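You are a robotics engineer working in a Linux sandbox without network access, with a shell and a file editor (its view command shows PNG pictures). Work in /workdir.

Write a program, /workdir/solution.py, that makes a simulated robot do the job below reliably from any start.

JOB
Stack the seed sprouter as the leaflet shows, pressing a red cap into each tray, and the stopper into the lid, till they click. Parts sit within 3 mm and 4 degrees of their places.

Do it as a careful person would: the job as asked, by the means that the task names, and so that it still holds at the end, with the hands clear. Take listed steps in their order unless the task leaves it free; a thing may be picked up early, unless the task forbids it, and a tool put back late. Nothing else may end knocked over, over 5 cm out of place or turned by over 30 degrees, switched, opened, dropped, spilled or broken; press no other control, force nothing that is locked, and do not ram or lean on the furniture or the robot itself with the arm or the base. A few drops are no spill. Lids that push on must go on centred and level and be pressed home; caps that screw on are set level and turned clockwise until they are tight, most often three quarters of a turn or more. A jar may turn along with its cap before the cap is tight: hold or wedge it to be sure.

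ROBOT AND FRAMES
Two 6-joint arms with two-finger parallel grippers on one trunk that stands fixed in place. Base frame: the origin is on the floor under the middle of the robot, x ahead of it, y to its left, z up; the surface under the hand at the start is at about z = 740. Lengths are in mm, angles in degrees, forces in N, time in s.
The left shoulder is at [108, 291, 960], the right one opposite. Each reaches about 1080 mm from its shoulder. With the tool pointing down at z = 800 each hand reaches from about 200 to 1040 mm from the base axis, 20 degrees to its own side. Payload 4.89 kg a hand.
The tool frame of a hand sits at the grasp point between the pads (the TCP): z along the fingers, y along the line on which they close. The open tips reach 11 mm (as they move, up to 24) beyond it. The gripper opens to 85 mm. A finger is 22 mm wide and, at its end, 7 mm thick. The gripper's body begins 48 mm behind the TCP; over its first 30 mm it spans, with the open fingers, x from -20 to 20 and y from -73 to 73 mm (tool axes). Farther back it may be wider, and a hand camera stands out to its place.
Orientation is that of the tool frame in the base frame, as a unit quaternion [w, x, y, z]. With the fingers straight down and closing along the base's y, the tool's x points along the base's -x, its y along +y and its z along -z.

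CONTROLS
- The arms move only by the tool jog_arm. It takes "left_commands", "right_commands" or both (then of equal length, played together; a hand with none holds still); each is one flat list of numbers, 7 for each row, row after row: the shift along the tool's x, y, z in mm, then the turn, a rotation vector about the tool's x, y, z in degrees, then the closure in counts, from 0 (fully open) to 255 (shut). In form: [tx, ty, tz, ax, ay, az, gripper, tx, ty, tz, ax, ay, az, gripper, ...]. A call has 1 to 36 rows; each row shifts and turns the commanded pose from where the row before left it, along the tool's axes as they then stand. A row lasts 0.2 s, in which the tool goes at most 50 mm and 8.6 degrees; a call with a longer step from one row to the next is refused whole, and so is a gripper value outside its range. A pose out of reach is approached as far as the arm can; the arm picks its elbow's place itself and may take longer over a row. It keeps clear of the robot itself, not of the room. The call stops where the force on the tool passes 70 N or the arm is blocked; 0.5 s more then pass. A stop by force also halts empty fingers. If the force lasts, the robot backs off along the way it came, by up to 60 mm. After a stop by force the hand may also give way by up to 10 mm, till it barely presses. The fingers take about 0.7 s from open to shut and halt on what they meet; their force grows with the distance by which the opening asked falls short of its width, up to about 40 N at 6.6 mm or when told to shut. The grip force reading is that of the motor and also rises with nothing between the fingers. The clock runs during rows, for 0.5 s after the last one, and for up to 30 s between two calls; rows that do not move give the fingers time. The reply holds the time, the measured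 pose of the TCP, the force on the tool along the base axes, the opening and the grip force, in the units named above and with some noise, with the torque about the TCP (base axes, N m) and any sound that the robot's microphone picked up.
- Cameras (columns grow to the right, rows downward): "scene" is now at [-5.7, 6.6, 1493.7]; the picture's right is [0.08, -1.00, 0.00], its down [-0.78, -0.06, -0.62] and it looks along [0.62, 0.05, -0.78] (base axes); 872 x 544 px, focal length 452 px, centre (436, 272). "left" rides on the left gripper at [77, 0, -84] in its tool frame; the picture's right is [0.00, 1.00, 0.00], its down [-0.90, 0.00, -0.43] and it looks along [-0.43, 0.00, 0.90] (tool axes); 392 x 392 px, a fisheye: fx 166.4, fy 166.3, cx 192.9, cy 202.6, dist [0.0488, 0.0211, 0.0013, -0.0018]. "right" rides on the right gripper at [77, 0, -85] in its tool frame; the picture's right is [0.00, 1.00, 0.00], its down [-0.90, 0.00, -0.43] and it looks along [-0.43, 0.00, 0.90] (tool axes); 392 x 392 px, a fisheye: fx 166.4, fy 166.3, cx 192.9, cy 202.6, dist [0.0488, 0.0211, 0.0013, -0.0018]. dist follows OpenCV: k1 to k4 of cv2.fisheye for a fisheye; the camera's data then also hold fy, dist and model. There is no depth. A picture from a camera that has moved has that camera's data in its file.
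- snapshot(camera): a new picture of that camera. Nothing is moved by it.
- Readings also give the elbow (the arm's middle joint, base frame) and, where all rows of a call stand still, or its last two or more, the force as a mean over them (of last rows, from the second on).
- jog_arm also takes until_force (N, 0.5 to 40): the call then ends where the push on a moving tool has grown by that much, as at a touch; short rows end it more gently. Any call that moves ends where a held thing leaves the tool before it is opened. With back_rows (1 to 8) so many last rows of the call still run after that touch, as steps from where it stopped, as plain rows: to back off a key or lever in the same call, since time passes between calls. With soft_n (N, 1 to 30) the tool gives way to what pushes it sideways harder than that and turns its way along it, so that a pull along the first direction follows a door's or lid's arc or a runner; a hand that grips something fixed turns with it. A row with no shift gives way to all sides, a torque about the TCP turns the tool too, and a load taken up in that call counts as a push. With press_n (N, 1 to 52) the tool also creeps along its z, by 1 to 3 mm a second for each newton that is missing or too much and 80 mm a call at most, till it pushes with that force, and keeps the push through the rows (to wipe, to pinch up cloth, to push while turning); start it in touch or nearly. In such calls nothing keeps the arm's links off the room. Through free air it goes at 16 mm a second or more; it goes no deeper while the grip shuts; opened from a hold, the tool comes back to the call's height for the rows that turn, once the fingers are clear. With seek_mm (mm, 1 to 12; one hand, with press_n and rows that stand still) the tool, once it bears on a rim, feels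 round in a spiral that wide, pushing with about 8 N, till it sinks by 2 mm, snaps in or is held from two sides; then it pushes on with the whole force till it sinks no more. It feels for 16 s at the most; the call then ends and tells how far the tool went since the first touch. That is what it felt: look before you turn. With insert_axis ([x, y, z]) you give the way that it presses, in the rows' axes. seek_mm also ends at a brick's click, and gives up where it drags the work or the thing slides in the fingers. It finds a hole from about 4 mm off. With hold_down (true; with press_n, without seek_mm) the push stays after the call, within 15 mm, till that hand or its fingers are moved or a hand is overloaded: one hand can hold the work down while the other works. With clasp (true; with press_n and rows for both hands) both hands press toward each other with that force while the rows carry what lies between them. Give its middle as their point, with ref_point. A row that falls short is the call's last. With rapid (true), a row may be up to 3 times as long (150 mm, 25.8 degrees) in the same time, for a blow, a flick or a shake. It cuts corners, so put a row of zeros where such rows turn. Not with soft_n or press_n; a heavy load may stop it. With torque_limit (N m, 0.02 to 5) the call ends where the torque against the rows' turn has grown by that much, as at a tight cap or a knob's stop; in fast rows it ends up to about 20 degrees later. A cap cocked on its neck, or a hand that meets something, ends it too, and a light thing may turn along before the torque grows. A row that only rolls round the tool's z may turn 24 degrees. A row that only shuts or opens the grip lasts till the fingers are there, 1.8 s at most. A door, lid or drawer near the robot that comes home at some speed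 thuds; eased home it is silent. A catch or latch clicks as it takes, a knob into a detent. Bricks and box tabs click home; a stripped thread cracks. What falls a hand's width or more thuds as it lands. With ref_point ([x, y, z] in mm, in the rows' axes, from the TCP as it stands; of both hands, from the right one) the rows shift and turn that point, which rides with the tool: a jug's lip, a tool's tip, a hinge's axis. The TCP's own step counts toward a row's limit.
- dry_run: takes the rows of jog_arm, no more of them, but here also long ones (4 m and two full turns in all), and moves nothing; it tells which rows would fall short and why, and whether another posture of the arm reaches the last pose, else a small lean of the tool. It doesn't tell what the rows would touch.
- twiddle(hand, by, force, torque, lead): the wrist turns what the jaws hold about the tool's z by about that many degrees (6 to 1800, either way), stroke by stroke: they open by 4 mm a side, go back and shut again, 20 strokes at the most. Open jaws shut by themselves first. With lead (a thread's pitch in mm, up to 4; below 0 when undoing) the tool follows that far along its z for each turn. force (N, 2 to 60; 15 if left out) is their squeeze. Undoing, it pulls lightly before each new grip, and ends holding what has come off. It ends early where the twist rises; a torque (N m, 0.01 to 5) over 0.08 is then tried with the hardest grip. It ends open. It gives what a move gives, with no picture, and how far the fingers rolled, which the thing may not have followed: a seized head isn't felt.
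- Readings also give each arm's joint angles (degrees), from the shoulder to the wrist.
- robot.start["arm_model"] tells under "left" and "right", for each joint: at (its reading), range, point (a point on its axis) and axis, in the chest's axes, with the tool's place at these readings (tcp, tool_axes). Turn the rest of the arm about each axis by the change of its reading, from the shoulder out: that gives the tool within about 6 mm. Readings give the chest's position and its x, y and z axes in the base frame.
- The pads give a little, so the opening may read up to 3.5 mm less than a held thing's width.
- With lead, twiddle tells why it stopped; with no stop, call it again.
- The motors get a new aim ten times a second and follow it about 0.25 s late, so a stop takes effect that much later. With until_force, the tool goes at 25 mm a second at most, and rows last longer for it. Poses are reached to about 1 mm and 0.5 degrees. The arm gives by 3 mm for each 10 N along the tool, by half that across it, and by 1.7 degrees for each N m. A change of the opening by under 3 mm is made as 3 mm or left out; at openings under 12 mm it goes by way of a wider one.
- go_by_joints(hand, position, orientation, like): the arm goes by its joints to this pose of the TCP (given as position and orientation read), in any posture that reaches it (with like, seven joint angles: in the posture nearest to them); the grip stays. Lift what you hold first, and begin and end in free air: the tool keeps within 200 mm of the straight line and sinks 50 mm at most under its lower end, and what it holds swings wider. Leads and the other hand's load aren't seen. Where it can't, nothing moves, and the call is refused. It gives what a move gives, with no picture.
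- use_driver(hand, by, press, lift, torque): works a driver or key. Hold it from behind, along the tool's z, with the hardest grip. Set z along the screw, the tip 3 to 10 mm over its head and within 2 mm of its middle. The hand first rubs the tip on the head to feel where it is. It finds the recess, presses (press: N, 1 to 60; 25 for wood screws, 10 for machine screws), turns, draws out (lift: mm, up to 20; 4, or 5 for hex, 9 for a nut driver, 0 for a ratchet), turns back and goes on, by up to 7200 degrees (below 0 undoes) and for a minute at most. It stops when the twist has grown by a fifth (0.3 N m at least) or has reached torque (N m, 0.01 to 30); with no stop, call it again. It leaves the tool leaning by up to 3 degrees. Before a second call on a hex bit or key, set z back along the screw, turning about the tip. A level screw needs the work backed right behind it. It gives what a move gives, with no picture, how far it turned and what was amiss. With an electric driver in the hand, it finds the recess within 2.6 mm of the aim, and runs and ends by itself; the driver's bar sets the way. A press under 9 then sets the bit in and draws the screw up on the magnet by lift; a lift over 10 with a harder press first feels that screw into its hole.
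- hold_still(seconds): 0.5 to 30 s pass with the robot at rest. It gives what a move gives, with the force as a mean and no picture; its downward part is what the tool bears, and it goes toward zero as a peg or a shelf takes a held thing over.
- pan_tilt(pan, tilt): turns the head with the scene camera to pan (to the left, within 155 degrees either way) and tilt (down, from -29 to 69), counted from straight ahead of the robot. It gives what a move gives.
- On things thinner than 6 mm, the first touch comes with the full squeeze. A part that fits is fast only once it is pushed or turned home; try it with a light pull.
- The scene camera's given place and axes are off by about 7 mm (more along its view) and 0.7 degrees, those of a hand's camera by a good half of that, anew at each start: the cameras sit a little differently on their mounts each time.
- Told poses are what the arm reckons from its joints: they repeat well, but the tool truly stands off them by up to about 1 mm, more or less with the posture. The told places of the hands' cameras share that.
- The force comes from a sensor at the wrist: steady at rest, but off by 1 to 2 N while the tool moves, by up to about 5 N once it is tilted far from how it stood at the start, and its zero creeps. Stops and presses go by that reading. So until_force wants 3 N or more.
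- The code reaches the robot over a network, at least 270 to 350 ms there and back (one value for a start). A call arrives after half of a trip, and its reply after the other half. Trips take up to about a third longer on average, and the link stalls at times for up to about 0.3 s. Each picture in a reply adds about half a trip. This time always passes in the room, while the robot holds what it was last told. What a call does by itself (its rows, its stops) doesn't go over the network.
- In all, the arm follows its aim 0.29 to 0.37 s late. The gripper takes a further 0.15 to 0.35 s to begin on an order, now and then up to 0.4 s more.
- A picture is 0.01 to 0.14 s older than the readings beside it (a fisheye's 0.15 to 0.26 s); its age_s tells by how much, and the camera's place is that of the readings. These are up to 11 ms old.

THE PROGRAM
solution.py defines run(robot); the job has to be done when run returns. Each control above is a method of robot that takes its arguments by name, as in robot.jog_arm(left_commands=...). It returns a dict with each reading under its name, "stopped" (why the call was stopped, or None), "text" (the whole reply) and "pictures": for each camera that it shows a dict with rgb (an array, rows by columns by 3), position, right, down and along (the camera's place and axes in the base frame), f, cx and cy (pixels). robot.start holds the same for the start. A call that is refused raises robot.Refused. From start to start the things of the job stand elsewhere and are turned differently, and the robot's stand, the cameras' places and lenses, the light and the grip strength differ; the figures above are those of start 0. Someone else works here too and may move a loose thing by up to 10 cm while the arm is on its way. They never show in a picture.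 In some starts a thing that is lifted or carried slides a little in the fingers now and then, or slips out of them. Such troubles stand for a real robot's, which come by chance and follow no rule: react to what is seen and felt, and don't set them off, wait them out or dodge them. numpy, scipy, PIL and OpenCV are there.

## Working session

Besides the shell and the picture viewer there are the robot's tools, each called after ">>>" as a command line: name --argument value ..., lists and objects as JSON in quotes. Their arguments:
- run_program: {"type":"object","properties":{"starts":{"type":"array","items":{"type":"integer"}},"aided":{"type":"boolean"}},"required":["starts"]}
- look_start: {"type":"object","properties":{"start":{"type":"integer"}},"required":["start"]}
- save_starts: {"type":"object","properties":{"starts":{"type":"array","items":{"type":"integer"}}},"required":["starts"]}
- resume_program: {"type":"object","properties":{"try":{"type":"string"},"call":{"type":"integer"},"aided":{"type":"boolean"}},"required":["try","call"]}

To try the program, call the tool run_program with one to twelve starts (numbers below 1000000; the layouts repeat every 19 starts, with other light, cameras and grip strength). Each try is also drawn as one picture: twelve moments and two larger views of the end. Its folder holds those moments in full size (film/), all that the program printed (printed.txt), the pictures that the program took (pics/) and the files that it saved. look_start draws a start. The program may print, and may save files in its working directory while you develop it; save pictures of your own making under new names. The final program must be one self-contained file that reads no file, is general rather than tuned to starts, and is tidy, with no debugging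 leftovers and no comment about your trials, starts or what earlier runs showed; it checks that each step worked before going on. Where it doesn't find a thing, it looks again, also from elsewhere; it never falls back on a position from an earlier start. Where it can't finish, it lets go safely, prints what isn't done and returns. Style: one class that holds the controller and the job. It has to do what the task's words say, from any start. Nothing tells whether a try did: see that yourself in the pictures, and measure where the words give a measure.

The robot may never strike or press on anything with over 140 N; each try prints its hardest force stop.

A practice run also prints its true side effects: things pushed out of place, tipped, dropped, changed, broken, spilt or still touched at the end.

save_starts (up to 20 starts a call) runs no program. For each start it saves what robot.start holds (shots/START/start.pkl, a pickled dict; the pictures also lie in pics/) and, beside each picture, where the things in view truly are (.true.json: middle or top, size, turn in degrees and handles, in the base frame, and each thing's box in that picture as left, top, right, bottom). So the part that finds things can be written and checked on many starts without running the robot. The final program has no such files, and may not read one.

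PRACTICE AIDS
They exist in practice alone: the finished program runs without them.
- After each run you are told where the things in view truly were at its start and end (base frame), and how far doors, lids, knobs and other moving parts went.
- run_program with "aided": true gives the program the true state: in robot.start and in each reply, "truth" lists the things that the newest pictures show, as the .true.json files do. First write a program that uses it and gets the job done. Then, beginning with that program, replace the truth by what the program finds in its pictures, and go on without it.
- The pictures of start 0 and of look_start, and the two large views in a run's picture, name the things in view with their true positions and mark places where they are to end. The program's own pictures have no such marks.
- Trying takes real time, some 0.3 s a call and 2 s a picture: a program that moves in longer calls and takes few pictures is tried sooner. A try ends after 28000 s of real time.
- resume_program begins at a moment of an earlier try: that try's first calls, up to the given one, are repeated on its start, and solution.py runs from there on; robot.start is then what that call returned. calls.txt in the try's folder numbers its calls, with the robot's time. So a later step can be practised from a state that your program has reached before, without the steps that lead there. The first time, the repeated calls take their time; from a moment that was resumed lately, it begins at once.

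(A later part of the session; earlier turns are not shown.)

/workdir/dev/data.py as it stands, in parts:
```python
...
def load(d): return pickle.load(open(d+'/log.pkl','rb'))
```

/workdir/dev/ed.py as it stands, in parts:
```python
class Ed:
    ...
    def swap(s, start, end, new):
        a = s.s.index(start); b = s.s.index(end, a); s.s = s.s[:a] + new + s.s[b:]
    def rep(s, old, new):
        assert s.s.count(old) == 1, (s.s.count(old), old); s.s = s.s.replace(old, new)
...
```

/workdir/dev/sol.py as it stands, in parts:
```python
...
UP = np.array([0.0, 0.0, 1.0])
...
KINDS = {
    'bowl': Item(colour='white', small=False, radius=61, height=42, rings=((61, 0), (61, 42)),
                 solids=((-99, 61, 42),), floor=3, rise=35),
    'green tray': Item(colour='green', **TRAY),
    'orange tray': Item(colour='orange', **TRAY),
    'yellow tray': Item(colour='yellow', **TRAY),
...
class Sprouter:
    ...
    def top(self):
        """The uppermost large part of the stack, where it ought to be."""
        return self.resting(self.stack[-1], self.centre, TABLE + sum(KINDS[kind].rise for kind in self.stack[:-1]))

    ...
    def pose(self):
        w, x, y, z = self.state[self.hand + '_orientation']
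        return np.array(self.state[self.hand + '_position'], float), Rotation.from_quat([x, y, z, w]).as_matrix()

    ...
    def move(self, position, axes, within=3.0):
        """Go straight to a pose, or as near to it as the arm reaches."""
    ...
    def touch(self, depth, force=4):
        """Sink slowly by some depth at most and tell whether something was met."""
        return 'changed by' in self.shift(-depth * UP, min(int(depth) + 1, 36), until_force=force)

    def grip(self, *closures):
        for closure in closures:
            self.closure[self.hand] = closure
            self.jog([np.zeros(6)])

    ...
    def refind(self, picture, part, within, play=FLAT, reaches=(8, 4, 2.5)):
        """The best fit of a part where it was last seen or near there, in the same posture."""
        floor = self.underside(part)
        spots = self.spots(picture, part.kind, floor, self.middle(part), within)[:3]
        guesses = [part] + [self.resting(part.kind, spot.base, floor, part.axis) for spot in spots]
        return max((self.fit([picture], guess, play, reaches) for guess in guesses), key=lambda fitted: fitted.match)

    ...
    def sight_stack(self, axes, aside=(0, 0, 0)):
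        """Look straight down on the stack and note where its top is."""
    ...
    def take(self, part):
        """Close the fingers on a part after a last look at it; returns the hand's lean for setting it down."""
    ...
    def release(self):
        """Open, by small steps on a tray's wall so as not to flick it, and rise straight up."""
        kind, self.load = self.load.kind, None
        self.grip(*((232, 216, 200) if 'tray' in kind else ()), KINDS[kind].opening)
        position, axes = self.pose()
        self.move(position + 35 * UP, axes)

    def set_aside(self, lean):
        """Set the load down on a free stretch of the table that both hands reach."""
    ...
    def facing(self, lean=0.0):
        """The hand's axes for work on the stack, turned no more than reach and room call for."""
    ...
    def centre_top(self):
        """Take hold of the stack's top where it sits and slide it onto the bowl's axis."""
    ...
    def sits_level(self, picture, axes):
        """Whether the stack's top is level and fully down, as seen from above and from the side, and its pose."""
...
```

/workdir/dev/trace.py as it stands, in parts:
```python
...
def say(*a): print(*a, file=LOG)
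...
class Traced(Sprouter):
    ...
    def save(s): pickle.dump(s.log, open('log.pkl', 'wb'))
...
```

```bash
cd /workdir && cat dev/ed.py && cat dev/trace.py && cat dev/off.py && cat dev/pr.sh && cat dev/sum.py && diff dev/sol_v5.py dev/sol.py; ls runs | tail -20
```

```text
class Ed:
    def __init__(s, path='/workdir/dev/sol.py'): s.path=path; s.s=open(path).read()
    def swap(s, start, end, new):
        a = s.s.index(start); b = s.s.index(end, a); s.s = s.s[:a] + new + s.s[b:]
    def rep(s, old, new):
        assert s.s.count(old) == 1, (s.s.count(old), old); s.s = s.s.replace(old, new)
    def save(s): compile(s.s, s.path, 'exec'); open(s.path,'w').write(s.s)


import pickle, traceback
np.set_printoptions(precision=1, suppress=True, linewidth=200)
LOG = open('log.txt', 'w', buffering=1)
def say(*a): print(*a, file=LOG)
def brief(v):
    if isinstance(v, Item):
        if hasattr(v, 'raw'): return 'pic'
        return f"<{v.kind} {v.base} ax {np.round(v.axis, 2).tolist()} m {getattr(v, 'match', 0):.2f}>"
    if isinstance(v, np.ndarray) and v.shape == (3, 3):
        return f"R(yaw {np.degrees(np.arctan2(-v[0, 1], v[1, 1])):.0f} lean {np.degrees(np.arcsin(-v[2, 0])):.0f})"
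    if isinstance(v, (tuple, list)): return '(' + ', '.join(brief(x) for x in v) + ')'
    if isinstance(v, float): return f'{v:.2f}'
    return str(v)
class Traced(Sprouter):
    def __init__(s, robot):
        super().__init__(robot); s.log = []; s.tag = ['start']; s.truth = {}
    def call(s, control, **k):
        r = super().call(control, **k)
        if r.get('heard'): say('   HEARD', r['heard'], s.state['t'], s.tag[-1])
        if r.get('stopped') and 'changed by' not in r['stopped']: say('   STOP', r['stopped'][:160])
        if control == 'snapshot':
            s.log.append(dict(tag='/'.join(s.tag[1:]) + ' ' + (s.todo or ['-'])[0], cam=k['camera'], pic=r['pictures'][k['camera']], truth=r.get('truth'), mount=s.mount[k['camera']].copy(), load=s.load and dict(vars(s.load)), stack=list(s.stack), centre=s.centre, **{q: s.state[q] for q in s.state if q.startswith(('left_', 'right_'))}))
        if s.tag[-1] in ('press', 'rake') and control == 'jog_arm': say('      p', s.pose()[0], s.force())
        return r
    def true(s, kind, near):
        T = [t for t in s.state.get('truth') or [] if kind.split()[0] in t['name']]
        if not T: return 'true ?'
        t = min(T, key=lambda t: np.linalg.norm(np.array(t['centre']) - near))
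        return f"true {t['centre']} tilt {t['tilt']} yaw {t['yaw']} {t['foot_top_z']}"
    def save(s): pickle.dump(s.log, open('log.pkl', 'wb'))
def wrap(name):
    f = getattr(Sprouter, name)
    def g(s, *a, **k):
        own = name not in ('touch', 'evenness', 'offset', 'check_load', 'facing')
        if own: s.tag.append(name)
        try: r = f(s, *a, **k)
        except RuntimeError as e:
            say(f"{s.state['t']:6.1f} {name} RAISED {e}"); raise
        finally:
            if own: s.tag.pop()
        extra = ''
        if name in ('locate', 'examine', 'right_way_round'): extra = s.true(r.kind, r.base)
        if name == 'touch': extra = f'at {s.pose()[0]} F {s.force()}'
        if name == 'calibrate': extra = f'{s.mount[s.hand]} {s.centre}'
        if name in ('sight_stack', 'check_top', 'press_home'): extra = f'centre {s.centre} ' + s.true(s.stack[-1], s.top().base)
        if name in ('take', 'lift', 'check_load'):
            p, R = s.pose(); extra = f'w {s.width()} load {brief(s.load)} is {p + R @ s.load.base} ' + s.true(s.load.kind, p)
        if name == 'choose_grasp': extra = f'clear {s.clearance(r[0] + s.body() @ r[1].T, s.obstacles()):.0f} slack {s.slack(r[0] + 35 * UP, r[1]):.0f}'
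        say(f"{s.state['t']:6.1f} #{len(s.log) - 1} {s.hand[0]} {name}{brief(a)} -> {brief(r)} {extra}")
        return r
    setattr(Traced, name, g)
for n in 'calibrate search locate examine right_way_round rake evenness choose_grasp take lift centre_top touch set_aside offset check_load sight_stack put_in press press_home check_top recover facing'.split(): wrap(n)
_fit = Sprouter.fit
def fit(s, pictures, part, play, *a, **k):
    r = _fit(s, pictures, part, play, *a, **k)
    if len(pictures) > 1 and s.tag[-1] in ('check_top', 'calibrate'): say('      fit', len(pictures), brief(r), f'tilt {s.tilt(r):.1f}')
    return r
Traced.fit = fit
def run(robot):
    s = Traced(robot)
    try: s.run()
    finally: s.save()
# offline harness: feeds logged pictures to the solution's own vision
import sys,json,time; sys.path[:0]=['/workdir/dev']
from data import *; from sol import *
np.set_printoptions(precision=2,suppress=True,linewidth=200)
NAME={'bowl':'bowl','green tray':'green','orange tray':'orange','yellow tray':'yellow','lid':'lid','cap':'cap','stopper':'stopper'}
K={v:k for k,v in NAME.items()}
class Fake:
    start={}
    def snapshot(s,camera): return {'pictures':{camera:s.e['pic']}}
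def new(): return Sprouter(Fake())
def pic(V,e):
    V.robot.e=e; V.state.update({k:v for k,v in e.items() if k.startswith(('left_','right_'))})
    if e['cam']!='scene': V.hand=e['cam']
    return V.look(e['cam'])
def truths(d): return json.load(open(f"/workdir/shots/{int(d.split('start')[1])%19}/pics/000_scene.true.json"))['things']
def cal(V,L,T):
    b=np.array([t for t in T if 'bowl' in t['name']][0]['centre'])
    for h in ('left','right'):
        P=[pic(V,e) for e in L if e['tag']=='cal' and e['cam']==h]
        G=[V.fit([p],V.spots(p,'bowl',740,b,60)[0],LEVEL,reaches=(14,6,2.5)) for p in P]
        V.fit(P,V.resting('bowl',b,740),FLAT,(8,8,4,2.5),(5,5,8,1,1,1),G)
for d in "$@"; do echo "$d: $(sed 's/Trying again: //' $d/printed.txt | tr '\n' '|')"; done
# short digest of traced runs
import re,sys,numpy as np
for run in sys.argv[1:]:
    print('==',run)
    out=[]; tilts=[]; 
    for l in open(run+'/log.txt'):
        l=l.rstrip()
        if 'RAISED' in l or 'thud' in l or ('STOP' in l and 'held thing' not in l): print('   ',l[:150])
        m=re.search(r'#\d+ (.) check_top.*centre \[([^\]]*)\] true \[([^\]]*)\]',l)
        if m: out.append(m[1]+str(tuple(int(float(v)) for v in m[3].split(',')[:2])).replace(' ',''))
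        m=re.search(r'fit [23] <.*\[ *[-\d.]+ +[-\d.]+ +([-\d.]+) *\] ax.* m ([\d.]+)> tilt ([\d.]+)',l)
        if m: tilts.append(f'{m[3]}/{m[2][1:]}')
        m=re.search(r'choose_grasp\(<(\w+).*R\(yaw (\S+) lean (\S+)\).*clear (\S+) slack (\S+)',l)
        if m and (abs(float(m[2]))>0 or abs(float(m[3]))>0 or float(m[4])<12 or float(m[5])<30): print('    grasp',m.groups())
        m=re.search(r' (.) facing.*-> R\(yaw (\S+) lean (\S+)\)',l)
        if m and abs(float(m[2]))>0: out.append('['+m[2]+']')
        if 'examine(' in l: print('   ',l[:200])
    print('   ',' '.join(out)); print('    tilt/match',' '.join(tilts))
85c85
<         self.corrections = 5
---
>         self.corrections = 4
758,759c758,759
<     def pick(self, part):
<         """Take a part after a last look at it; returns the hand's lean for setting it down."""
---
>     def take(self, part):
>         """Close the fingers on a part after a last look at it; returns the hand's lean for setting it down."""
778d777
<         self.move([*position[:2], max(self.over_all(axes), position[2] + 25)], axes)
780a780,783
>     def lift(self):
>         position, axes = self.pose()
>         self.move([*position[:2], max(self.over_all(axes), position[2] + 25)], axes)
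> 
896,899c899,916
<     def check_top(self, axes):
<         """See from two sides that the stack's top sits centred, level and fully down; else it is to be laid anew."""
<         pictures = [self.sight_stack(axes)]
<         centred = np.linalg.norm(self.offset()) < 2.3
---
>     def centre_top(self):
>         """Take hold of the stack's top where it sits and slide it onto the bowl's axis."""
>         part = self.top()
>         self.stack.pop()
>         try:
>             self.closure[self.hand] = KINDS[part.kind].opening
>             self.take(part)
>             position, axes = self.pose()
>             goal = self.bowl_axis[self.hand] - (axes @ self.load.base)[:2]
>             self.move([*goal, position[2] + 0.5], axes, within=0.4)
>             self.release()
>         finally:
>             self.stack.append(part.kind)
>             self.load = None
> 
>     def sits_level(self, picture, axes):
>         """Whether the stack's top is level and fully down, as seen from above and from the side, and its pose."""
>         pictures = [picture]
904,916c921,939
<             level = self.tilt(seen) < 2.5 and seen.base[2] < self.top().base[2] + 5
<             if seen.match > 0.6 and level:
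<                 break
<         if centred and (level or seen.match < 0.6):
<             return
<         fault = f'the {seen.kind} does not sit {"centred" if level else "level"}'
<         if not self.corrections:
<             self.doubts.append(fault)
<             return
<         self.corrections -= 1
<         self.loose.insert(0, self.top() if level else seen)
<         self.todo.insert(0, self.stack.pop())
<         raise RuntimeError(fault)
---
>             if seen.match > 0.6 and self.tilt(seen) < 2.5 and seen.base[2] < self.top().base[2] + 5:
>                 return True, seen
>         return seen.match < 0.6, seen
> 
>     def check_top(self):
>         """See that the stack's top sits level and centred. Slide it if it is off, lay it anew if it is askew."""
>         kind, axes = self.stack[-1], self.facing()
>         level, seen = self.sits_level(self.sight_stack(axes), axes)
>         if not level and self.corrections:
>             self.corrections -= 1
>             self.loose.insert(0, seen)
>             self.todo.insert(0, self.stack.pop())
>             raise RuntimeError(f'the {kind} does not sit level')
>         for _ in range(3):
>             if level and np.linalg.norm(self.offset()) > 1.8:
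>                 self.centre_top()
>                 self.sight_stack(axes)
>         if not level or np.linalg.norm(self.offset()) > 2.6:
>             self.doubts.append(f'the {kind} does not sit {"centred" if level else "level"}')
921c944,945
<         lean = self.pick(part)
---
>         lean = self.take(part)
>         self.lift()
932c956
<         self.check_top(self.facing())
---
>         self.check_top()
026_start30
026_start31
026_start33
026_start34
027_start38
027_start39
027_start40
027_start41
027_start42
027_start43
027_start44
027_start46
027_start47
027_start51
027_start54
027_start56
028_start33
028_start39
028_start40
028_start54
```

```bash
cd /workdir/dev && python - <<'EOF'
from ed import Ed
e=Ed()
e.swap('    def release(self):','    def set_aside(self, lean):','''    def release(self, kind):
        """Open, by small steps on a tray's wall so as not to flick it, and rise straight up."""
        held, self.load = self.load, None
        self.grip(*((232, 216, 200) if held and 'tray' in kind else ()), KINDS[kind].opening)
        position, axes = self.pose()
        self.move(position + 35 * UP, axes)

''')
e.rep('''        self.touch(30)
        self.release()
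''','''        self.touch(30)
        self.release(part.kind)
''')
e.rep('return self.release()','return self.release(self.load.kind)')
e.swap('    def centre_top(self):','    def sits_level(','''    def centre_top(self, picture):
        """Take hold of the stack's top where it sits and slide it onto the bowl's axis."""
        part = self.refind(picture, self.top(), 12)
        self.closure[self.hand] = KINDS[part.kind].opening
        self.stack.pop()
        try:
            self.take(part)
            position, axes = self.pose()
            goal = self.bowl_axis[self.hand] - (axes @ self.load.base)[:2]
            self.move([*goal, position[2] + 0.5], axes, within=0.4)
        finally:
            self.stack.append(part.kind)
            self.release(part.kind)

''')
e.rep('''        level, seen = self.sits_level(self.sight_stack(axes), axes)
''','''        picture = self.sight_stack(axes)
        level, seen = self.sits_level(picture, axes)
''')
e.rep('''                self.centre_top()
                self.sight_stack(axes)
''','''                self.centre_top(picture)
                picture = self.sight_stack(axes)
''')
e.save()
EOF
cd /workdir
# dev variant: force a slide after every step by first pushing the top off-axis on purpose
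cat > dev/force.py <<'EOF'

_ct = Traced.check_top
def forced(s):
    axes = s.facing()
    picture = s.sight_stack(axes)
    true_axis = dict(s.bowl_axis)
    ang = 2.1 * len(s.todo)
    s.bowl_axis = {h: a + 2.6 * np.array([np.cos(ang), np.sin(ang)]) for h, a in true_axis.items()}
    try:
        s.centre_top(picture)
    finally:
        s.bowl_axis = true_axis
    say('--- pushed off on purpose')
    return _ct(s)
Traced.check_top = forced
EOF
cat dev/sol.py dev/trace.py dev/force.py > solution.py; python -c "import ast;ast.parse(open('solution.py').read())"
```

```text
(no output)
```

>>> run_program --starts '[33,30,6]' --aided true

```text
start 33: the program ran to its end; ended at 991 s after 530 calls; force stops 0; side effects: none; picture: runs/029_start33/film.png
truly, at the start (base frame, mm): green seed tray middle [556.0, 305.0, 758.0], turned -83.0 degrees; orange seed tray middle [757.0, 66.0, 758.0], turned 2.0 degrees; yellow seed tray middle [797.0, 350.0, 758.0], turned 67.0 degrees; sprouter lid middle [750.0, -110.0, 753.0], turned -173.0 degrees; siphon cap middle [570.0, -234.0, 748.0], turned -76.0 degrees; siphon cap middle [626.0, -178.0, 748.0], turned 3.0 degrees; siphon cap middle [510.0, -49.0, 748.0], turned -79.0 degrees; vent stopper middle [651.0, 405.0, 750.0], turned 90.0 degrees; leaflet middle [954.0, -192.0, 873.0], turned -91.0 degrees; sprouter bowl middle [580.0, 100.0, 761.0], turned -90.0 degrees
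truly, at the end (base frame, mm): green seed tray middle [580.0, 100.0, 793.0], turned -87.0 degrees; orange seed tray middle [580.0, 100.0, 822.0], turned 3.0 degrees; yellow seed tray middle [580.0, 100.0, 851.0], turned 66.0 degrees; sprouter lid middle [580.0, 99.0, 876.0], turned -171.0 degrees; vent stopper middle [580.0, 99.0, 892.0], turned 81.0 degrees
Trying again: the green tray slipped out of the fingers
Trying again: the cap is not where it was
The sprouter is stacked.

start 30: the program ran to its end; ended at 969 s after 505 calls; force stops 0; side effects: none; picture: runs/029_start30/film.png
truly, at the start (base frame, mm): green seed tray middle [397.0, 106.0, 758.0], turned 5.0 degrees; orange seed tray middle [740.0, -40.0, 758.0], turned 76.0 degrees; yellow seed tray middle [742.0, 135.0, 758.0], turned 99.0 degrees; sprouter lid middle [676.0, -418.0, 753.0], turned -167.0 degrees; siphon cap middle [480.0, -400.0, 748.0], turned 160.0 degrees; siphon cap middle [761.0, -227.0, 748.0], turned 168.0 degrees; siphon cap middle [629.0, -223.0, 748.0], turned -96.0 degrees; vent stopper middle [506.0, 121.0, 750.0], turned 152.0 degrees; sprouter bowl middle [580.0, -50.0, 761.0], turned -90.0 degrees; leaflet middle [929.0, -360.0, 873.0], turned -90.0 degrees
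truly, at the end (base frame, mm): green seed tray middle [580.0, -51.0, 793.0], turned 1.0 degrees; orange seed tray middle [580.0, -50.0, 822.0], turned 73.0 degrees; yellow seed tray middle [582.0, -50.0, 851.0], turned 97.0 degrees; sprouter lid middle [582.0, -50.0, 876.0], turned -166.0 degrees; vent stopper middle [582.0, -50.0, 892.0], turned 151.0 degrees; sprouter bowl middle [581.0, -50.0, 761.0], turned -89.0 degrees
The sprouter is stacked.

start 6: the program ran to its end; ended at 1017 s after 536 calls; force stops 0; side effects: none; picture: runs/029_start6/film.png
truly, at the start (base frame, mm): green seed tray middle [585.0, 302.0, 758.0], turned -154.0 degrees; orange seed tray middle [911.0, -82.0, 758.0], turned 13.0 degrees; yellow seed tray middle [776.0, 434.0, 758.0], turned -42.0 degrees; sprouter lid middle [670.0, -104.0, 753.0], turned -94.0 degrees; siphon cap middle [704.0, 239.0, 748.0], turned -50.0 degrees; siphon cap middle [524.0, -122.0, 748.0], turned -47.0 degrees; siphon cap middle [585.0, 140.0, 748.0], turned -93.0 degrees; vent stopper middle [789.0, 222.0, 750.0], turned -87.0 degrees; sprouter bowl middle [730.0, 100.0, 761.0], turned -90.0 degrees
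truly, at the end (base frame, mm): green seed tray middle [730.0, 99.0, 793.0], turned -161.0 degrees; orange seed tray middle [730.0, 100.0, 822.0], turned 40.0 degrees; yellow seed tray middle [731.0, 100.0, 851.0], turned -41.0 degrees; sprouter lid middle [729.0, 100.0, 876.0], turned -95.0 degrees; vent stopper middle [729.0, 100.0, 892.0], turned -18.0 degrees
Trying again: the cap is not where it was
The sprouter is stacked.
```

```bash
cd /workdir && for r in 33 30 6; do echo "== $r"; grep -E "centre_top|offset|pushed off|RAISED|check_top|STOP|thud" runs/029_start$r/log.txt | grep -v "^ *p " | cut -c1-190 | awk '{print}' | grep -E "offset|pushed off|RAISED|STOP|thud|check_top" | uniq -f3 | head -90; done
```

```text
== 33
   STOP stopped in row 4 (left hand): the held thing left the tool; the commanded pose is now the measured one
  69.6 lift RAISED the green tray slipped out of the fingers
 109.8 #16 l offset() -> [-0.  0.] 
--- pushed off on purpose
 147.2 #19 l offset() -> [-1.9  2.3] 
 170.9 #20 l offset() -> [-0.4 -0.2] 
 170.9 #20 l check_top() -> None centre [580.4  99.5] true [580.0, 100.0, 793.0] tilt 0 yaw -86.0 [775.0, 811.0]
   STOP stopped in row 4 (left hand): the held thing left the tool; the commanded pose is now the measured one
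--- pushed off on purpose
 272.9 #29 l offset() -> [ 3.6 -0.5] 
 298.9 #30 l offset() -> [-0. -0.] 
 298.9 #30 l check_top() -> None centre [580.7  99.7] true [580.0, 100.0, 793.0] tilt 0 yaw -87.0 [775.0, 811.0]
 330.8 #33 l offset() -> [-0.4  0.4] 
--- pushed off on purpose
 371.7 #37 l offset() -> [-1.6 -2.9] 
 396.3 #39 l offset() -> [-0.5 -0.1] 
 396.3 #39 l check_top() -> None centre [580.2  99.6] true [579.0, 100.0, 822.0] tilt 0 yaw 4.0 [804.0, 840.0]
 398.8 locate RAISED the cap is not where it was
   STOP stopped in row 4 (right hand): the held thing left the tool; the commanded pose is now the measured one
--- pushed off on purpose
 512.8 #51 r offset() -> [-1.3  2.2] 
 537.9 #53 r offset() -> [ 0.7 -0.9] 
 537.9 #53 r check_top() -> None centre [581.   98.9] true [581.0, 99.0, 822.0] tilt 0 yaw 3.0 [804.0, 840.0]
 577.9 #56 l offset() -> [ 0.5 -0.1] 
--- pushed off on purpose
 615.1 #60 l offset() -> [ 2.3 -0.4] 
 638.9 #62 l offset() -> [-1.  -0.6] 
 638.9 #62 l check_top() -> None centre [579.7  99.2] true [579.0, 99.0, 851.0] tilt 0 yaw 66.0 [833.0, 869.0]
   STOP stopped in row 4 (right hand): the held thing left the tool; the commanded pose is now the measured one
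--- pushed off on purpose
 744.2 #72 r offset() -> [-0.5 -2.1] 
 772.0 #74 r offset() -> [-0.7 -0.4] 
 772.0 #74 r check_top() -> None centre [579.6  99.4] true [579.0, 100.0, 851.0] tilt 0 yaw 66.0 [833.0, 869.0]
 810.4 #77 r offset() -> [-0.8 -0.5] 
--- pushed off on purpose
 842.1 #81 r offset() -> [-0.7  1.9] 
 866.0 #83 r offset() -> [-0.2 -0.6] 
 866.0 #83 r check_top() -> None centre [580.1  99.1] true [580.0, 100.0, 876.0] tilt 0 yaw -172.0 [862.0, 889.0]
   STOP stopped in row 4 (left hand): the held thing left the tool; the commanded pose is now the measured one
--- pushed off on purpose
 964.0 #93 l offset() -> [ 1.9 -0.5] 
 988.0 #95 l offset() -> [-0.6 -0.7] 
 988.0 #95 l check_top() -> None centre [580.1  99. ] true [580.0, 99.0, 876.0] tilt 0 yaw -171.0 [862.0, 889.0]
== 30
  87.2 #13 r offset() -> [-0.  -0.3] 
--- pushed off on purpose
 127.7 #16 r offset() -> [-0.8  2.7] 
 152.0 #17 r offset() -> [-0.5 -0.4] 
 152.0 #17 r check_top() -> None centre [579.6 -50.5] true [580.0, -50.0, 793.0] tilt 0 yaw 4.0 [775.0, 811.0]
   STOP stopped in row 4 (right hand): the held thing left the tool; the commanded pose is now the measured one
--- pushed off on purpose
 256.9 #26 r offset() -> [ 3.2 -1.1] 
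 284.1 #27 r offset() -> [-0.7 -0.3] 
 284.1 #27 r check_top() -> None centre [579.3 -50.4] true [579.0, -50.0, 793.0] tilt 0 yaw 3.0 [775.0, 811.0]
 318.2 #30 r offset() -> [-0.6 -0.4] 
--- pushed off on purpose
 356.5 #34 r offset() -> [-0.4 -3. ] 
 381.3 #36 r offset() -> [-0.1 -0.6] 
 381.3 #36 r check_top() -> None centre [580.  -50.7] true [580.0, -51.0, 822.0] tilt 0 yaw 74.0 [804.0, 840.0]
   STOP stopped in row 4 (right hand): the held thing left the tool; the commanded pose is now the measured one
--- pushed off on purpose
 490.9 #46 r offset() -> [-1.3  2.4] 
 521.4 #48 r offset() -> [ 0.5 -0.7] 
 521.4 #48 r check_top() -> None centre [580.5 -50.8] true [581.0, -50.0, 822.0] tilt 0 yaw 73.0 [804.0, 840.0]
 562.8 #51 l offset() -> [ 0.8 -0.7] 
--- pushed off on purpose
 603.6 #55 l offset() -> [ 3.2 -0.3] 
 632.3 #57 l offset() -> [-0.  -0.5] 
 632.3 #57 l check_top() -> None centre [579.5 -50.5] true [580.0, -50.0, 851.0] tilt 0 yaw 98.0 [833.0, 869.0]
   STOP stopped in row 4 (right hand): the held thing left the tool; the commanded pose is now the measured one
--- pushed off on purpose
 740.1 #67 r offset() -> [-1.3 -3.4] 
 765.1 #69 r offset() -> [-0.1 -0.2] 
 765.1 #69 r check_top() -> None centre [579.9 -50.3] true [580.0, -50.0, 851.0] tilt 0 yaw 96.0 [833.0, 869.0]
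 806.1 #72 r offset() -> [-0.1  0.1] 
--- pushed off on purpose
 837.2 #76 r offset() -> [-2.1  2.1] 
 860.9 #78 r offset() -> [-0.5 -0.4] 
 860.9 #78 r check_top() -> None centre [579.6 -50.5] true [580.0, -50.0, 876.0] tilt 0 yaw -167.0 [862.0, 889.0]
   STOP stopped in row 4 (left hand): the held thing left the tool; the commanded pose is now the measured one
--- pushed off on purpose
 965.1 #88 l offset() -> [1.4 0.1] 
 965.1 #88 l check_top() -> None centre [580.9 -49.8] true [582.0, -50.0, 876.0] tilt 0 yaw -166.0 [862.0, 889.0]
== 6
  86.2 #13 l offset() -> [-0.2 -0.2] 
--- pushed off on purpose
 124.6 #16 l offset() -> [-1.7  2.1] 
 149.4 #17 l offset() -> [ 0.  -0.5] 
 149.4 #17 l check_top() -> None centre [730.1  99.2] true [730.0, 99.0, 793.0] tilt 0 yaw -153.0 [775.0, 811.0]
   STOP stopped in row 4 (left hand): the held thing left the tool; the commanded pose is now the measured one
--- pushed off on purpose
 251.2 #26 l offset() -> [2.5 0.3] 
 282.1 #27 l offset() -> [-0.6  0. ] 
 282.1 #27 l check_top() -> None centre [729.4  99.7] true [729.0, 100.0, 793.0] tilt 0 yaw -152.0 [775.0, 811.0]
 325.9 #30 r offset() -> [-0.5  0.3] 
--- pushed off on purpose
 372.5 #34 r offset() -> [-0.7 -2.5] 
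 398.9 #36 r offset() -> [ 0.1 -0.6] 
 398.9 #36 r check_top() -> None centre [730.1  99.4] true [730.0, 99.0, 822.0] tilt 0 yaw 41.0 [804.0, 840.0]
   STOP stopped in row 4 (left hand): the held thing left the tool; the commanded pose is now the measured one
--- pushed off on purpose
 510.3 #46 l offset() -> [-1.4  2.3] 
 538.3 #48 l offset() -> [ 1.3 -0.6] 
 538.3 #48 l check_top() -> None centre [731.3  99. ] true [731.0, 99.0, 822.0] tilt 0 yaw 40.0 [804.0, 840.0]
 572.9 #51 l offset() -> [ 1.2 -0.7] 
--- pushed off on purpose
 613.1 #55 l offset() -> [ 2.1 -0.5] 
 643.1 #57 l offset() -> [-0.2  0.4] 
 643.1 #57 l check_top() -> None centre [729.9 100.1] true [730.0, 100.0, 851.0] tilt 0 yaw -41.0 [833.0, 869.0]
 648.2 locate RAISED the cap is not where it was
   STOP stopped in row 4 (left hand): the held thing left the tool; the commanded pose is now the measured one
--- pushed off on purpose
 752.5 #69 l offset() -> [-0.6 -2.1] 
 785.0 #71 l offset() -> [ 0.2 -0.4] 
 785.0 #71 l check_top() -> None centre [730.3  99.3] true [730.0, 100.0, 851.0] tilt 0 yaw -40.0 [833.0, 869.0]
 822.5 #74 l offset() -> [0.3 0. ] 
--- pushed off on purpose
 857.9 #78 l offset() -> [-1.6  2.6] 
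 884.7 #80 l offset() -> [0.1 0.2] 
 884.7 #80 l check_top() -> None centre [730.2  99.9] true [730.0, 100.0, 876.0] tilt 0 yaw -94.0 [862.0, 889.0]
   STOP stopped in row 4 (left hand): the held thing left the tool; the commanded pose is now the measured one
--- pushed off on purpose
 993.3 #90 l offset() -> [ 2.7 -0.2] 
1013.2 #92 l offset() -> [-1.4 -0.1] 
1013.2 #92 l check_top() -> None centre [728.7  99.6] true [729.0, 100.0, 876.0] tilt 0 yaw -95.0 [862.0, 889.0]
```

```bash
cd /workdir/dev && python - <<'EOF'
from ed import Ed
e=Ed()
e.rep('''            self.move([*goal, position[2] + 0.5], axes, within=0.4)
        finally:
''','''            self.move([*goal, position[2] + 0.5], axes, within=0.4)
        except RuntimeError as trouble:
            print('Trying again:', trouble)
        finally:
''')
e.save()
EOF
cd /workdir && cp dev/sol.py solution.py && cp dev/sol.py dev/sol_v6.py && awk 'length>120' solution.py; python -m pyflakes solution.py 2>&1 | head; python - <<'EOF'
import ast,re
src=open('/workdir/solution.py').read()
t=ast.parse(src)
cls=[n for n in t.body if isinstance(n,ast.ClassDef)]
print([c.name for c in cls])
for f in cls[0].body:
    if isinstance(f,ast.FunctionDef) and len(re.findall(r'\b'+f.name+r'\b',src))<2: print('unused',f.name)
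for n in t.body:
    if isinstance(n,ast.Assign):
        for x in ast.walk(n.targets[0]):
            if isinstance(x,ast.Name) and len(re.findall(r'\b'+x.id+r'\b',src))<2: print('unused',x.id)
print(re.findall(r'open\(|truth|pickle|imwrite|\.save',src))
EOF
```

```text
python3.13: No module named pyflakes
['Sprouter']
unused __init__
[]
```

>>> run_program --starts '[57,58,59,60,61,62,63,64,65,74]'

```text
start 57: the program ran to its end; ended at 650 s after 329 calls; force stops 0; side effects: none; picture: runs/030_start57/film.png
truly, at the start (base frame, mm): green seed tray middle [657.0, 482.0, 758.0], turned 65.0 degrees; orange seed tray middle [663.0, -57.0, 758.0], turned -24.0 degrees; yellow seed tray middle [770.0, 136.0, 758.0], turned 104.0 degrees; sprouter lid middle [616.0, -274.0, 753.0], turned -153.0 degrees; siphon cap middle [551.0, 327.0, 748.0], turned -44.0 degrees; siphon cap middle [435.0, 235.0, 748.0], turned 62.0 degrees; siphon cap middle [391.0, 51.0, 748.0], turned 78.0 degrees; vent stopper middle [762.0, 276.0, 750.0], turned 114.0 degrees; sprouter bowl middle [580.0, 100.0, 761.0], turned -90.0 degrees
truly, at the end (base frame, mm): green seed tray middle [581.0, 99.0, 793.0], turned 63.0 degrees; orange seed tray middle [580.0, 99.0, 822.0], turned -22.0 degrees; yellow seed tray middle [580.0, 100.0, 851.0], turned 103.0 degrees; sprouter lid middle [580.0, 99.0, 876.0], turned -153.0 degrees; vent stopper middle [580.0, 99.0, 892.0], turned 114.0 degrees
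Trying again: the orange tray has moved
The sprouter is stacked.

start 58: the program ran to its end; ended at 578 s after 298 calls; force stops 0; side effects: none; picture: runs/030_start58/film.png
truly, at the start (base frame, mm): green seed tray middle [519.0, 199.0, 758.0], turned -161.0 degrees; orange seed tray middle [792.0, -186.0, 758.0], turned 90.0 degrees; yellow seed tray middle [827.0, 153.0, 758.0], turned 80.0 degrees; sprouter lid middle [565.0, -332.0, 753.0], turned -88.0 degrees; siphon cap middle [728.0, -30.0, 748.0], turned -116.0 degrees; siphon cap middle [413.0, -130.0, 748.0], turned 156.0 degrees; siphon cap middle [767.0, 42.0, 748.0], turned -52.0 degrees; vent stopper middle [708.0, 307.0, 750.0], turned -136.0 degrees; sprouter bowl middle [630.0, 0.0, 761.0], turned -90.0 degrees
truly, at the end (base frame, mm): green seed tray middle [629.0, 1.0, 793.0], turned -161.0 degrees; orange seed tray middle [630.0, 0.0, 822.0], turned 91.0 degrees; yellow seed tray middle [630.0, -1.0, 851.0], turned 78.0 degrees; sprouter lid middle [630.0, 0.0, 876.0], turned -88.0 degrees; vent stopper middle [630.0, 0.0, 892.0], turned -134.0 degrees
The sprouter is stacked.

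start 59: the program ran to its end; ended at 612 s after 315 calls; force stops 0; side effects: none; picture: runs/030_start59/film.png
truly, at the start (base frame, mm): green seed tray middle [515.0, 114.0, 758.0], turned -2.0 degrees; orange seed tray middle [579.0, -57.0, 758.0], turned -38.0 degrees; yellow seed tray middle [661.0, 376.0, 758.0], turned 22.0 degrees; sprouter lid middle [756.0, -281.0, 753.0], turned -120.0 degrees; siphon cap middle [714.0, -77.0, 748.0], turned 5.0 degrees; siphon cap middle [806.0, 217.0, 748.0], turned -129.0 degrees; siphon cap middle [874.0, 36.0, 748.0], turned -50.0 degrees; vent stopper middle [849.0, 245.0, 750.0], turned 0.0 degrees; sprouter bowl middle [680.0, 150.0, 761.0], turned -90.0 degrees
truly, at the end (base frame, mm): green seed tray middle [679.0, 150.0, 793.0], turned -1.0 degrees; orange seed tray middle [680.0, 151.0, 822.0], turned -36.0 degrees; yellow seed tray middle [680.0, 151.0, 851.0], turned 21.0 degrees; sprouter lid middle [679.0, 150.0, 876.0], turned -160.0 degrees; vent stopper middle [679.0, 150.0, 892.0], turned -1.0 degrees
The sprouter is stacked.

start 60: the program ran to its end; ended at 566 s after 315 calls; force stops 0; side effects: none; picture: runs/030_start60/film.png
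truly, at the start (base frame, mm): green seed tray middle [388.0, 138.0, 758.0], turned -167.0 degrees; orange seed tray middle [698.0, -49.0, 758.0], turned -89.0 degrees; yellow seed tray middle [791.0, 372.0, 758.0], turned 143.0 degrees; sprouter lid middle [530.0, -143.0, 753.0], turned 55.0 degrees; siphon cap middle [780.0, 73.0, 748.0], turned 72.0 degrees; siphon cap middle [795.0, 140.0, 748.0], turned 126.0 degrees; siphon cap middle [480.0, -30.0, 748.0], turned 128.0 degrees; vent stopper middle [553.0, 282.0, 750.0], turned -125.0 degrees; sprouter bowl middle [580.0, 150.0, 761.0], turned -90.0 degrees
truly, at the end (base frame, mm): green seed tray middle [580.0, 150.0, 793.0], turned -167.0 degrees; orange seed tray middle [580.0, 150.0, 822.0], turned -90.0 degrees; yellow seed tray middle [580.0, 150.0, 851.0], turned 141.0 degrees; sprouter lid middle [581.0, 149.0, 876.0], turned 54.0 degrees; vent stopper middle [581.0, 149.0, 892.0], turned -84.0 degrees; sprouter bowl middle [580.0, 150.0, 761.0], turned -90.0 degrees
The sprouter is stacked.

start 61: the program ran to its end; ended at 539 s after 292 calls; force stops 0; side effects: none; picture: runs/030_start61/film.png
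truly, at the start (base frame, mm): green seed tray middle [397.0, 84.0, 758.0], turned -86.0 degrees; orange seed tray middle [661.0, -173.0, 758.0], turned -5.0 degrees; yellow seed tray middle [690.0, 253.0, 758.0], turned 61.0 degrees; sprouter lid middle [665.0, -375.0, 753.0], turned -170.0 degrees; siphon cap middle [328.0, -187.0, 748.0], turned 135.0 degrees; siphon cap middle [733.0, 18.0, 748.0], turned 67.0 degrees; siphon cap middle [473.0, -106.0, 748.0], turned 70.0 degrees; vent stopper middle [574.0, 272.0, 750.0], turned -107.0 degrees; leaflet middle [946.0, -225.0, 873.0], turned -86.0 degrees; sprouter bowl middle [580.0, 0.0, 761.0], turned -90.0 degrees
truly, at the end (base frame, mm): green seed tray middle [580.0, 0.0, 793.0], turned -86.0 degrees; orange seed tray middle [581.0, 0.0, 822.0], turned -4.0 degrees; yellow seed tray middle [580.0, -1.0, 851.0], turned 59.0 degrees; sprouter lid middle [579.0, -1.0, 876.0], turned -169.0 degrees; vent stopper middle [579.0, -1.0, 892.0], turned -106.0 degrees
The sprouter is stacked.

start 62: the program ran to its end; ended at 631 s after 325 calls; force stops 0; side effects: none; picture: runs/030_start62/film.png
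truly, at the start (base frame, mm): green seed tray middle [505.0, 320.0, 758.0], turned 87.0 degrees; orange seed tray middle [840.0, 23.0, 758.0], turned 170.0 degrees; yellow seed tray middle [639.0, 552.0, 758.0], turned -151.0 degrees; sprouter lid middle [705.0, -235.0, 753.0], turned -121.0 degrees; siphon cap middle [587.0, 189.0, 748.0], turned -111.0 degrees; siphon cap middle [567.0, 48.0, 748.0], turned -48.0 degrees; siphon cap middle [625.0, -59.0, 748.0], turned 59.0 degrees; vent stopper middle [491.0, 84.0, 750.0], turned -134.0 degrees; sprouter bowl middle [680.0, 150.0, 761.0], turned -90.0 degrees; leaflet middle [1061.0, -58.0, 873.0], turned -91.0 degrees
truly, at the end (base frame, mm): green seed tray middle [680.0, 150.0, 793.0], turned 86.0 degrees; orange seed tray middle [680.0, 150.0, 822.0], turned 170.0 degrees; yellow seed tray middle [679.0, 150.0, 851.0], turned -151.0 degrees; sprouter lid middle [680.0, 150.0, 876.0], turned -162.0 degrees; vent stopper middle [680.0, 150.0, 892.0], turned -136.0 degrees
Trying again: the orange tray has moved
Trying again: the cap is not where it was
The sprouter is stacked.

start 63: the program ran to its end; ended at 659 s after 340 calls; force stops 0; side effects: none; picture: runs/030_start63/film.png
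truly, at the start (base frame, mm): green seed tray middle [585.0, 302.0, 758.0], turned -154.0 degrees; orange seed tray middle [911.0, -82.0, 758.0], turned 13.0 degrees; yellow seed tray middle [776.0, 434.0, 758.0], turned -42.0 degrees; sprouter lid middle [670.0, -104.0, 753.0], turned -94.0 degrees; siphon cap middle [704.0, 239.0, 748.0], turned -50.0 degrees; siphon cap middle [524.0, -122.0, 748.0], turned -47.0 degrees; siphon cap middle [585.0, 140.0, 748.0], turned -93.0 degrees; vent stopper middle [789.0, 222.0, 750.0], turned -87.0 degrees; sprouter bowl middle [730.0, 100.0, 761.0], turned -90.0 degrees
truly, at the end (base frame, mm): green seed tray middle [730.0, 100.0, 793.0], turned -155.0 degrees; orange seed tray middle [729.0, 100.0, 822.0], turned 43.0 degrees; yellow seed tray middle [730.0, 100.0, 851.0], turned -42.0 degrees; sprouter lid middle [730.0, 100.0, 876.0], turned -94.0 degrees; vent stopper middle [730.0, 100.0, 892.0], turned -16.0 degrees
Trying again: the cap is not where it was
The sprouter is stacked.

start 64: the program ran to its end; ended at 579 s after 311 calls; force stops 0; side effects: none; picture: runs/030_start64/film.png
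truly, at the start (base frame, mm): green seed tray middle [643.0, 438.0, 758.0], turned -148.0 degrees; orange seed tray middle [790.0, -127.0, 758.0], turned -99.0 degrees; yellow seed tray middle [840.0, 208.0, 758.0], turned -74.0 degrees; sprouter lid middle [770.0, -311.0, 753.0], turned 66.0 degrees; siphon cap middle [630.0, -257.0, 748.0], turned 40.0 degrees; siphon cap middle [679.0, -111.0, 748.0], turned -145.0 degrees; siphon cap middle [508.0, 30.0, 748.0], turned -33.0 degrees; vent stopper middle [790.0, 27.0, 750.0], turned 4.0 degrees; leaflet middle [1024.0, -239.0, 873.0], turned -99.0 degrees; sprouter bowl middle [680.0, 50.0, 761.0], turned -90.0 degrees
truly, at the end (base frame, mm): green seed tray middle [680.0, 50.0, 793.0], turned -151.0 degrees; orange seed tray middle [681.0, 50.0, 822.0], turned -98.0 degrees; yellow seed tray middle [681.0, 49.0, 851.0], turned -75.0 degrees; sprouter lid middle [681.0, 49.0, 876.0], turned 71.0 degrees; vent stopper middle [681.0, 49.0, 892.0], turned -36.0 degrees
The sprouter is stacked.

start 65: the program ran to its end; ended at 580 s after 308 calls; force stops 0; side effects: none; picture: runs/030_start65/film.png
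truly, at the start (base frame, mm): green seed tray middle [550.0, 356.0, 758.0], turned -152.0 degrees; orange seed tray middle [698.0, -69.0, 758.0], turned -18.0 degrees; yellow seed tray middle [771.0, 190.0, 758.0], turned -32.0 degrees; sprouter lid middle [419.0, -28.0, 753.0], turned 108.0 degrees; siphon cap middle [555.0, -181.0, 748.0], turned -164.0 degrees; siphon cap middle [516.0, -151.0, 748.0], turned 129.0 degrees; siphon cap middle [687.0, 34.0, 748.0], turned -97.0 degrees; vent stopper middle [753.0, 402.0, 750.0], turned 87.0 degrees; sprouter bowl middle [580.0, 100.0, 761.0], turned -90.0 degrees; pot of basil middle [970.0, 597.0, 865.0], turned -90.0 degrees
truly, at the end (base frame, mm): green seed tray middle [580.0, 100.0, 793.0], turned -154.0 degrees; orange seed tray middle [581.0, 99.0, 822.0], turned -16.0 degrees; yellow seed tray middle [580.0, 100.0, 851.0], turned -33.0 degrees; sprouter lid middle [579.0, 100.0, 876.0], turned 106.0 degrees; vent stopper middle [579.0, 100.0, 892.0], turned 88.0 degrees
The sprouter is stacked.

start 74: the program ran to its end; ended at 630 s after 336 calls; force stops 0; side effects: none; picture: runs/030_start74/film.png
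truly, at the start (base frame, mm): green seed tray middle [451.0, 226.0, 758.0], turned -119.0 degrees; orange seed tray middle [786.0, 21.0, 758.0], turned 111.0 degrees; yellow seed tray middle [721.0, 349.0, 758.0], turned 25.0 degrees; sprouter lid middle [428.0, -104.0, 753.0], turned -169.0 degrees; siphon cap middle [737.0, -106.0, 748.0], turned 50.0 degrees; siphon cap middle [644.0, -213.0, 748.0], turned -4.0 degrees; siphon cap middle [537.0, 79.0, 748.0], turned 150.0 degrees; vent stopper middle [502.0, 352.0, 750.0], turned -165.0 degrees; sprouter bowl middle [630.0, 50.0, 761.0], turned -90.0 degrees; leaflet middle [892.0, -293.0, 873.0], turned -87.0 degrees
truly, at the end (base frame, mm): green seed tray middle [631.0, 50.0, 793.0], turned -121.0 degrees; orange seed tray middle [631.0, 51.0, 822.0], turned 111.0 degrees; yellow seed tray middle [630.0, 50.0, 851.0], turned 22.0 degrees; sprouter lid middle [629.0, 51.0, 876.0], turned -168.0 degrees; vent stopper middle [629.0, 51.0, 892.0], turned -168.0 degrees; leaflet middle [892.0, -293.0, 873.0], turned -87.0 degrees
Trying again: the cap is not where it was
The sprouter is stacked.
```

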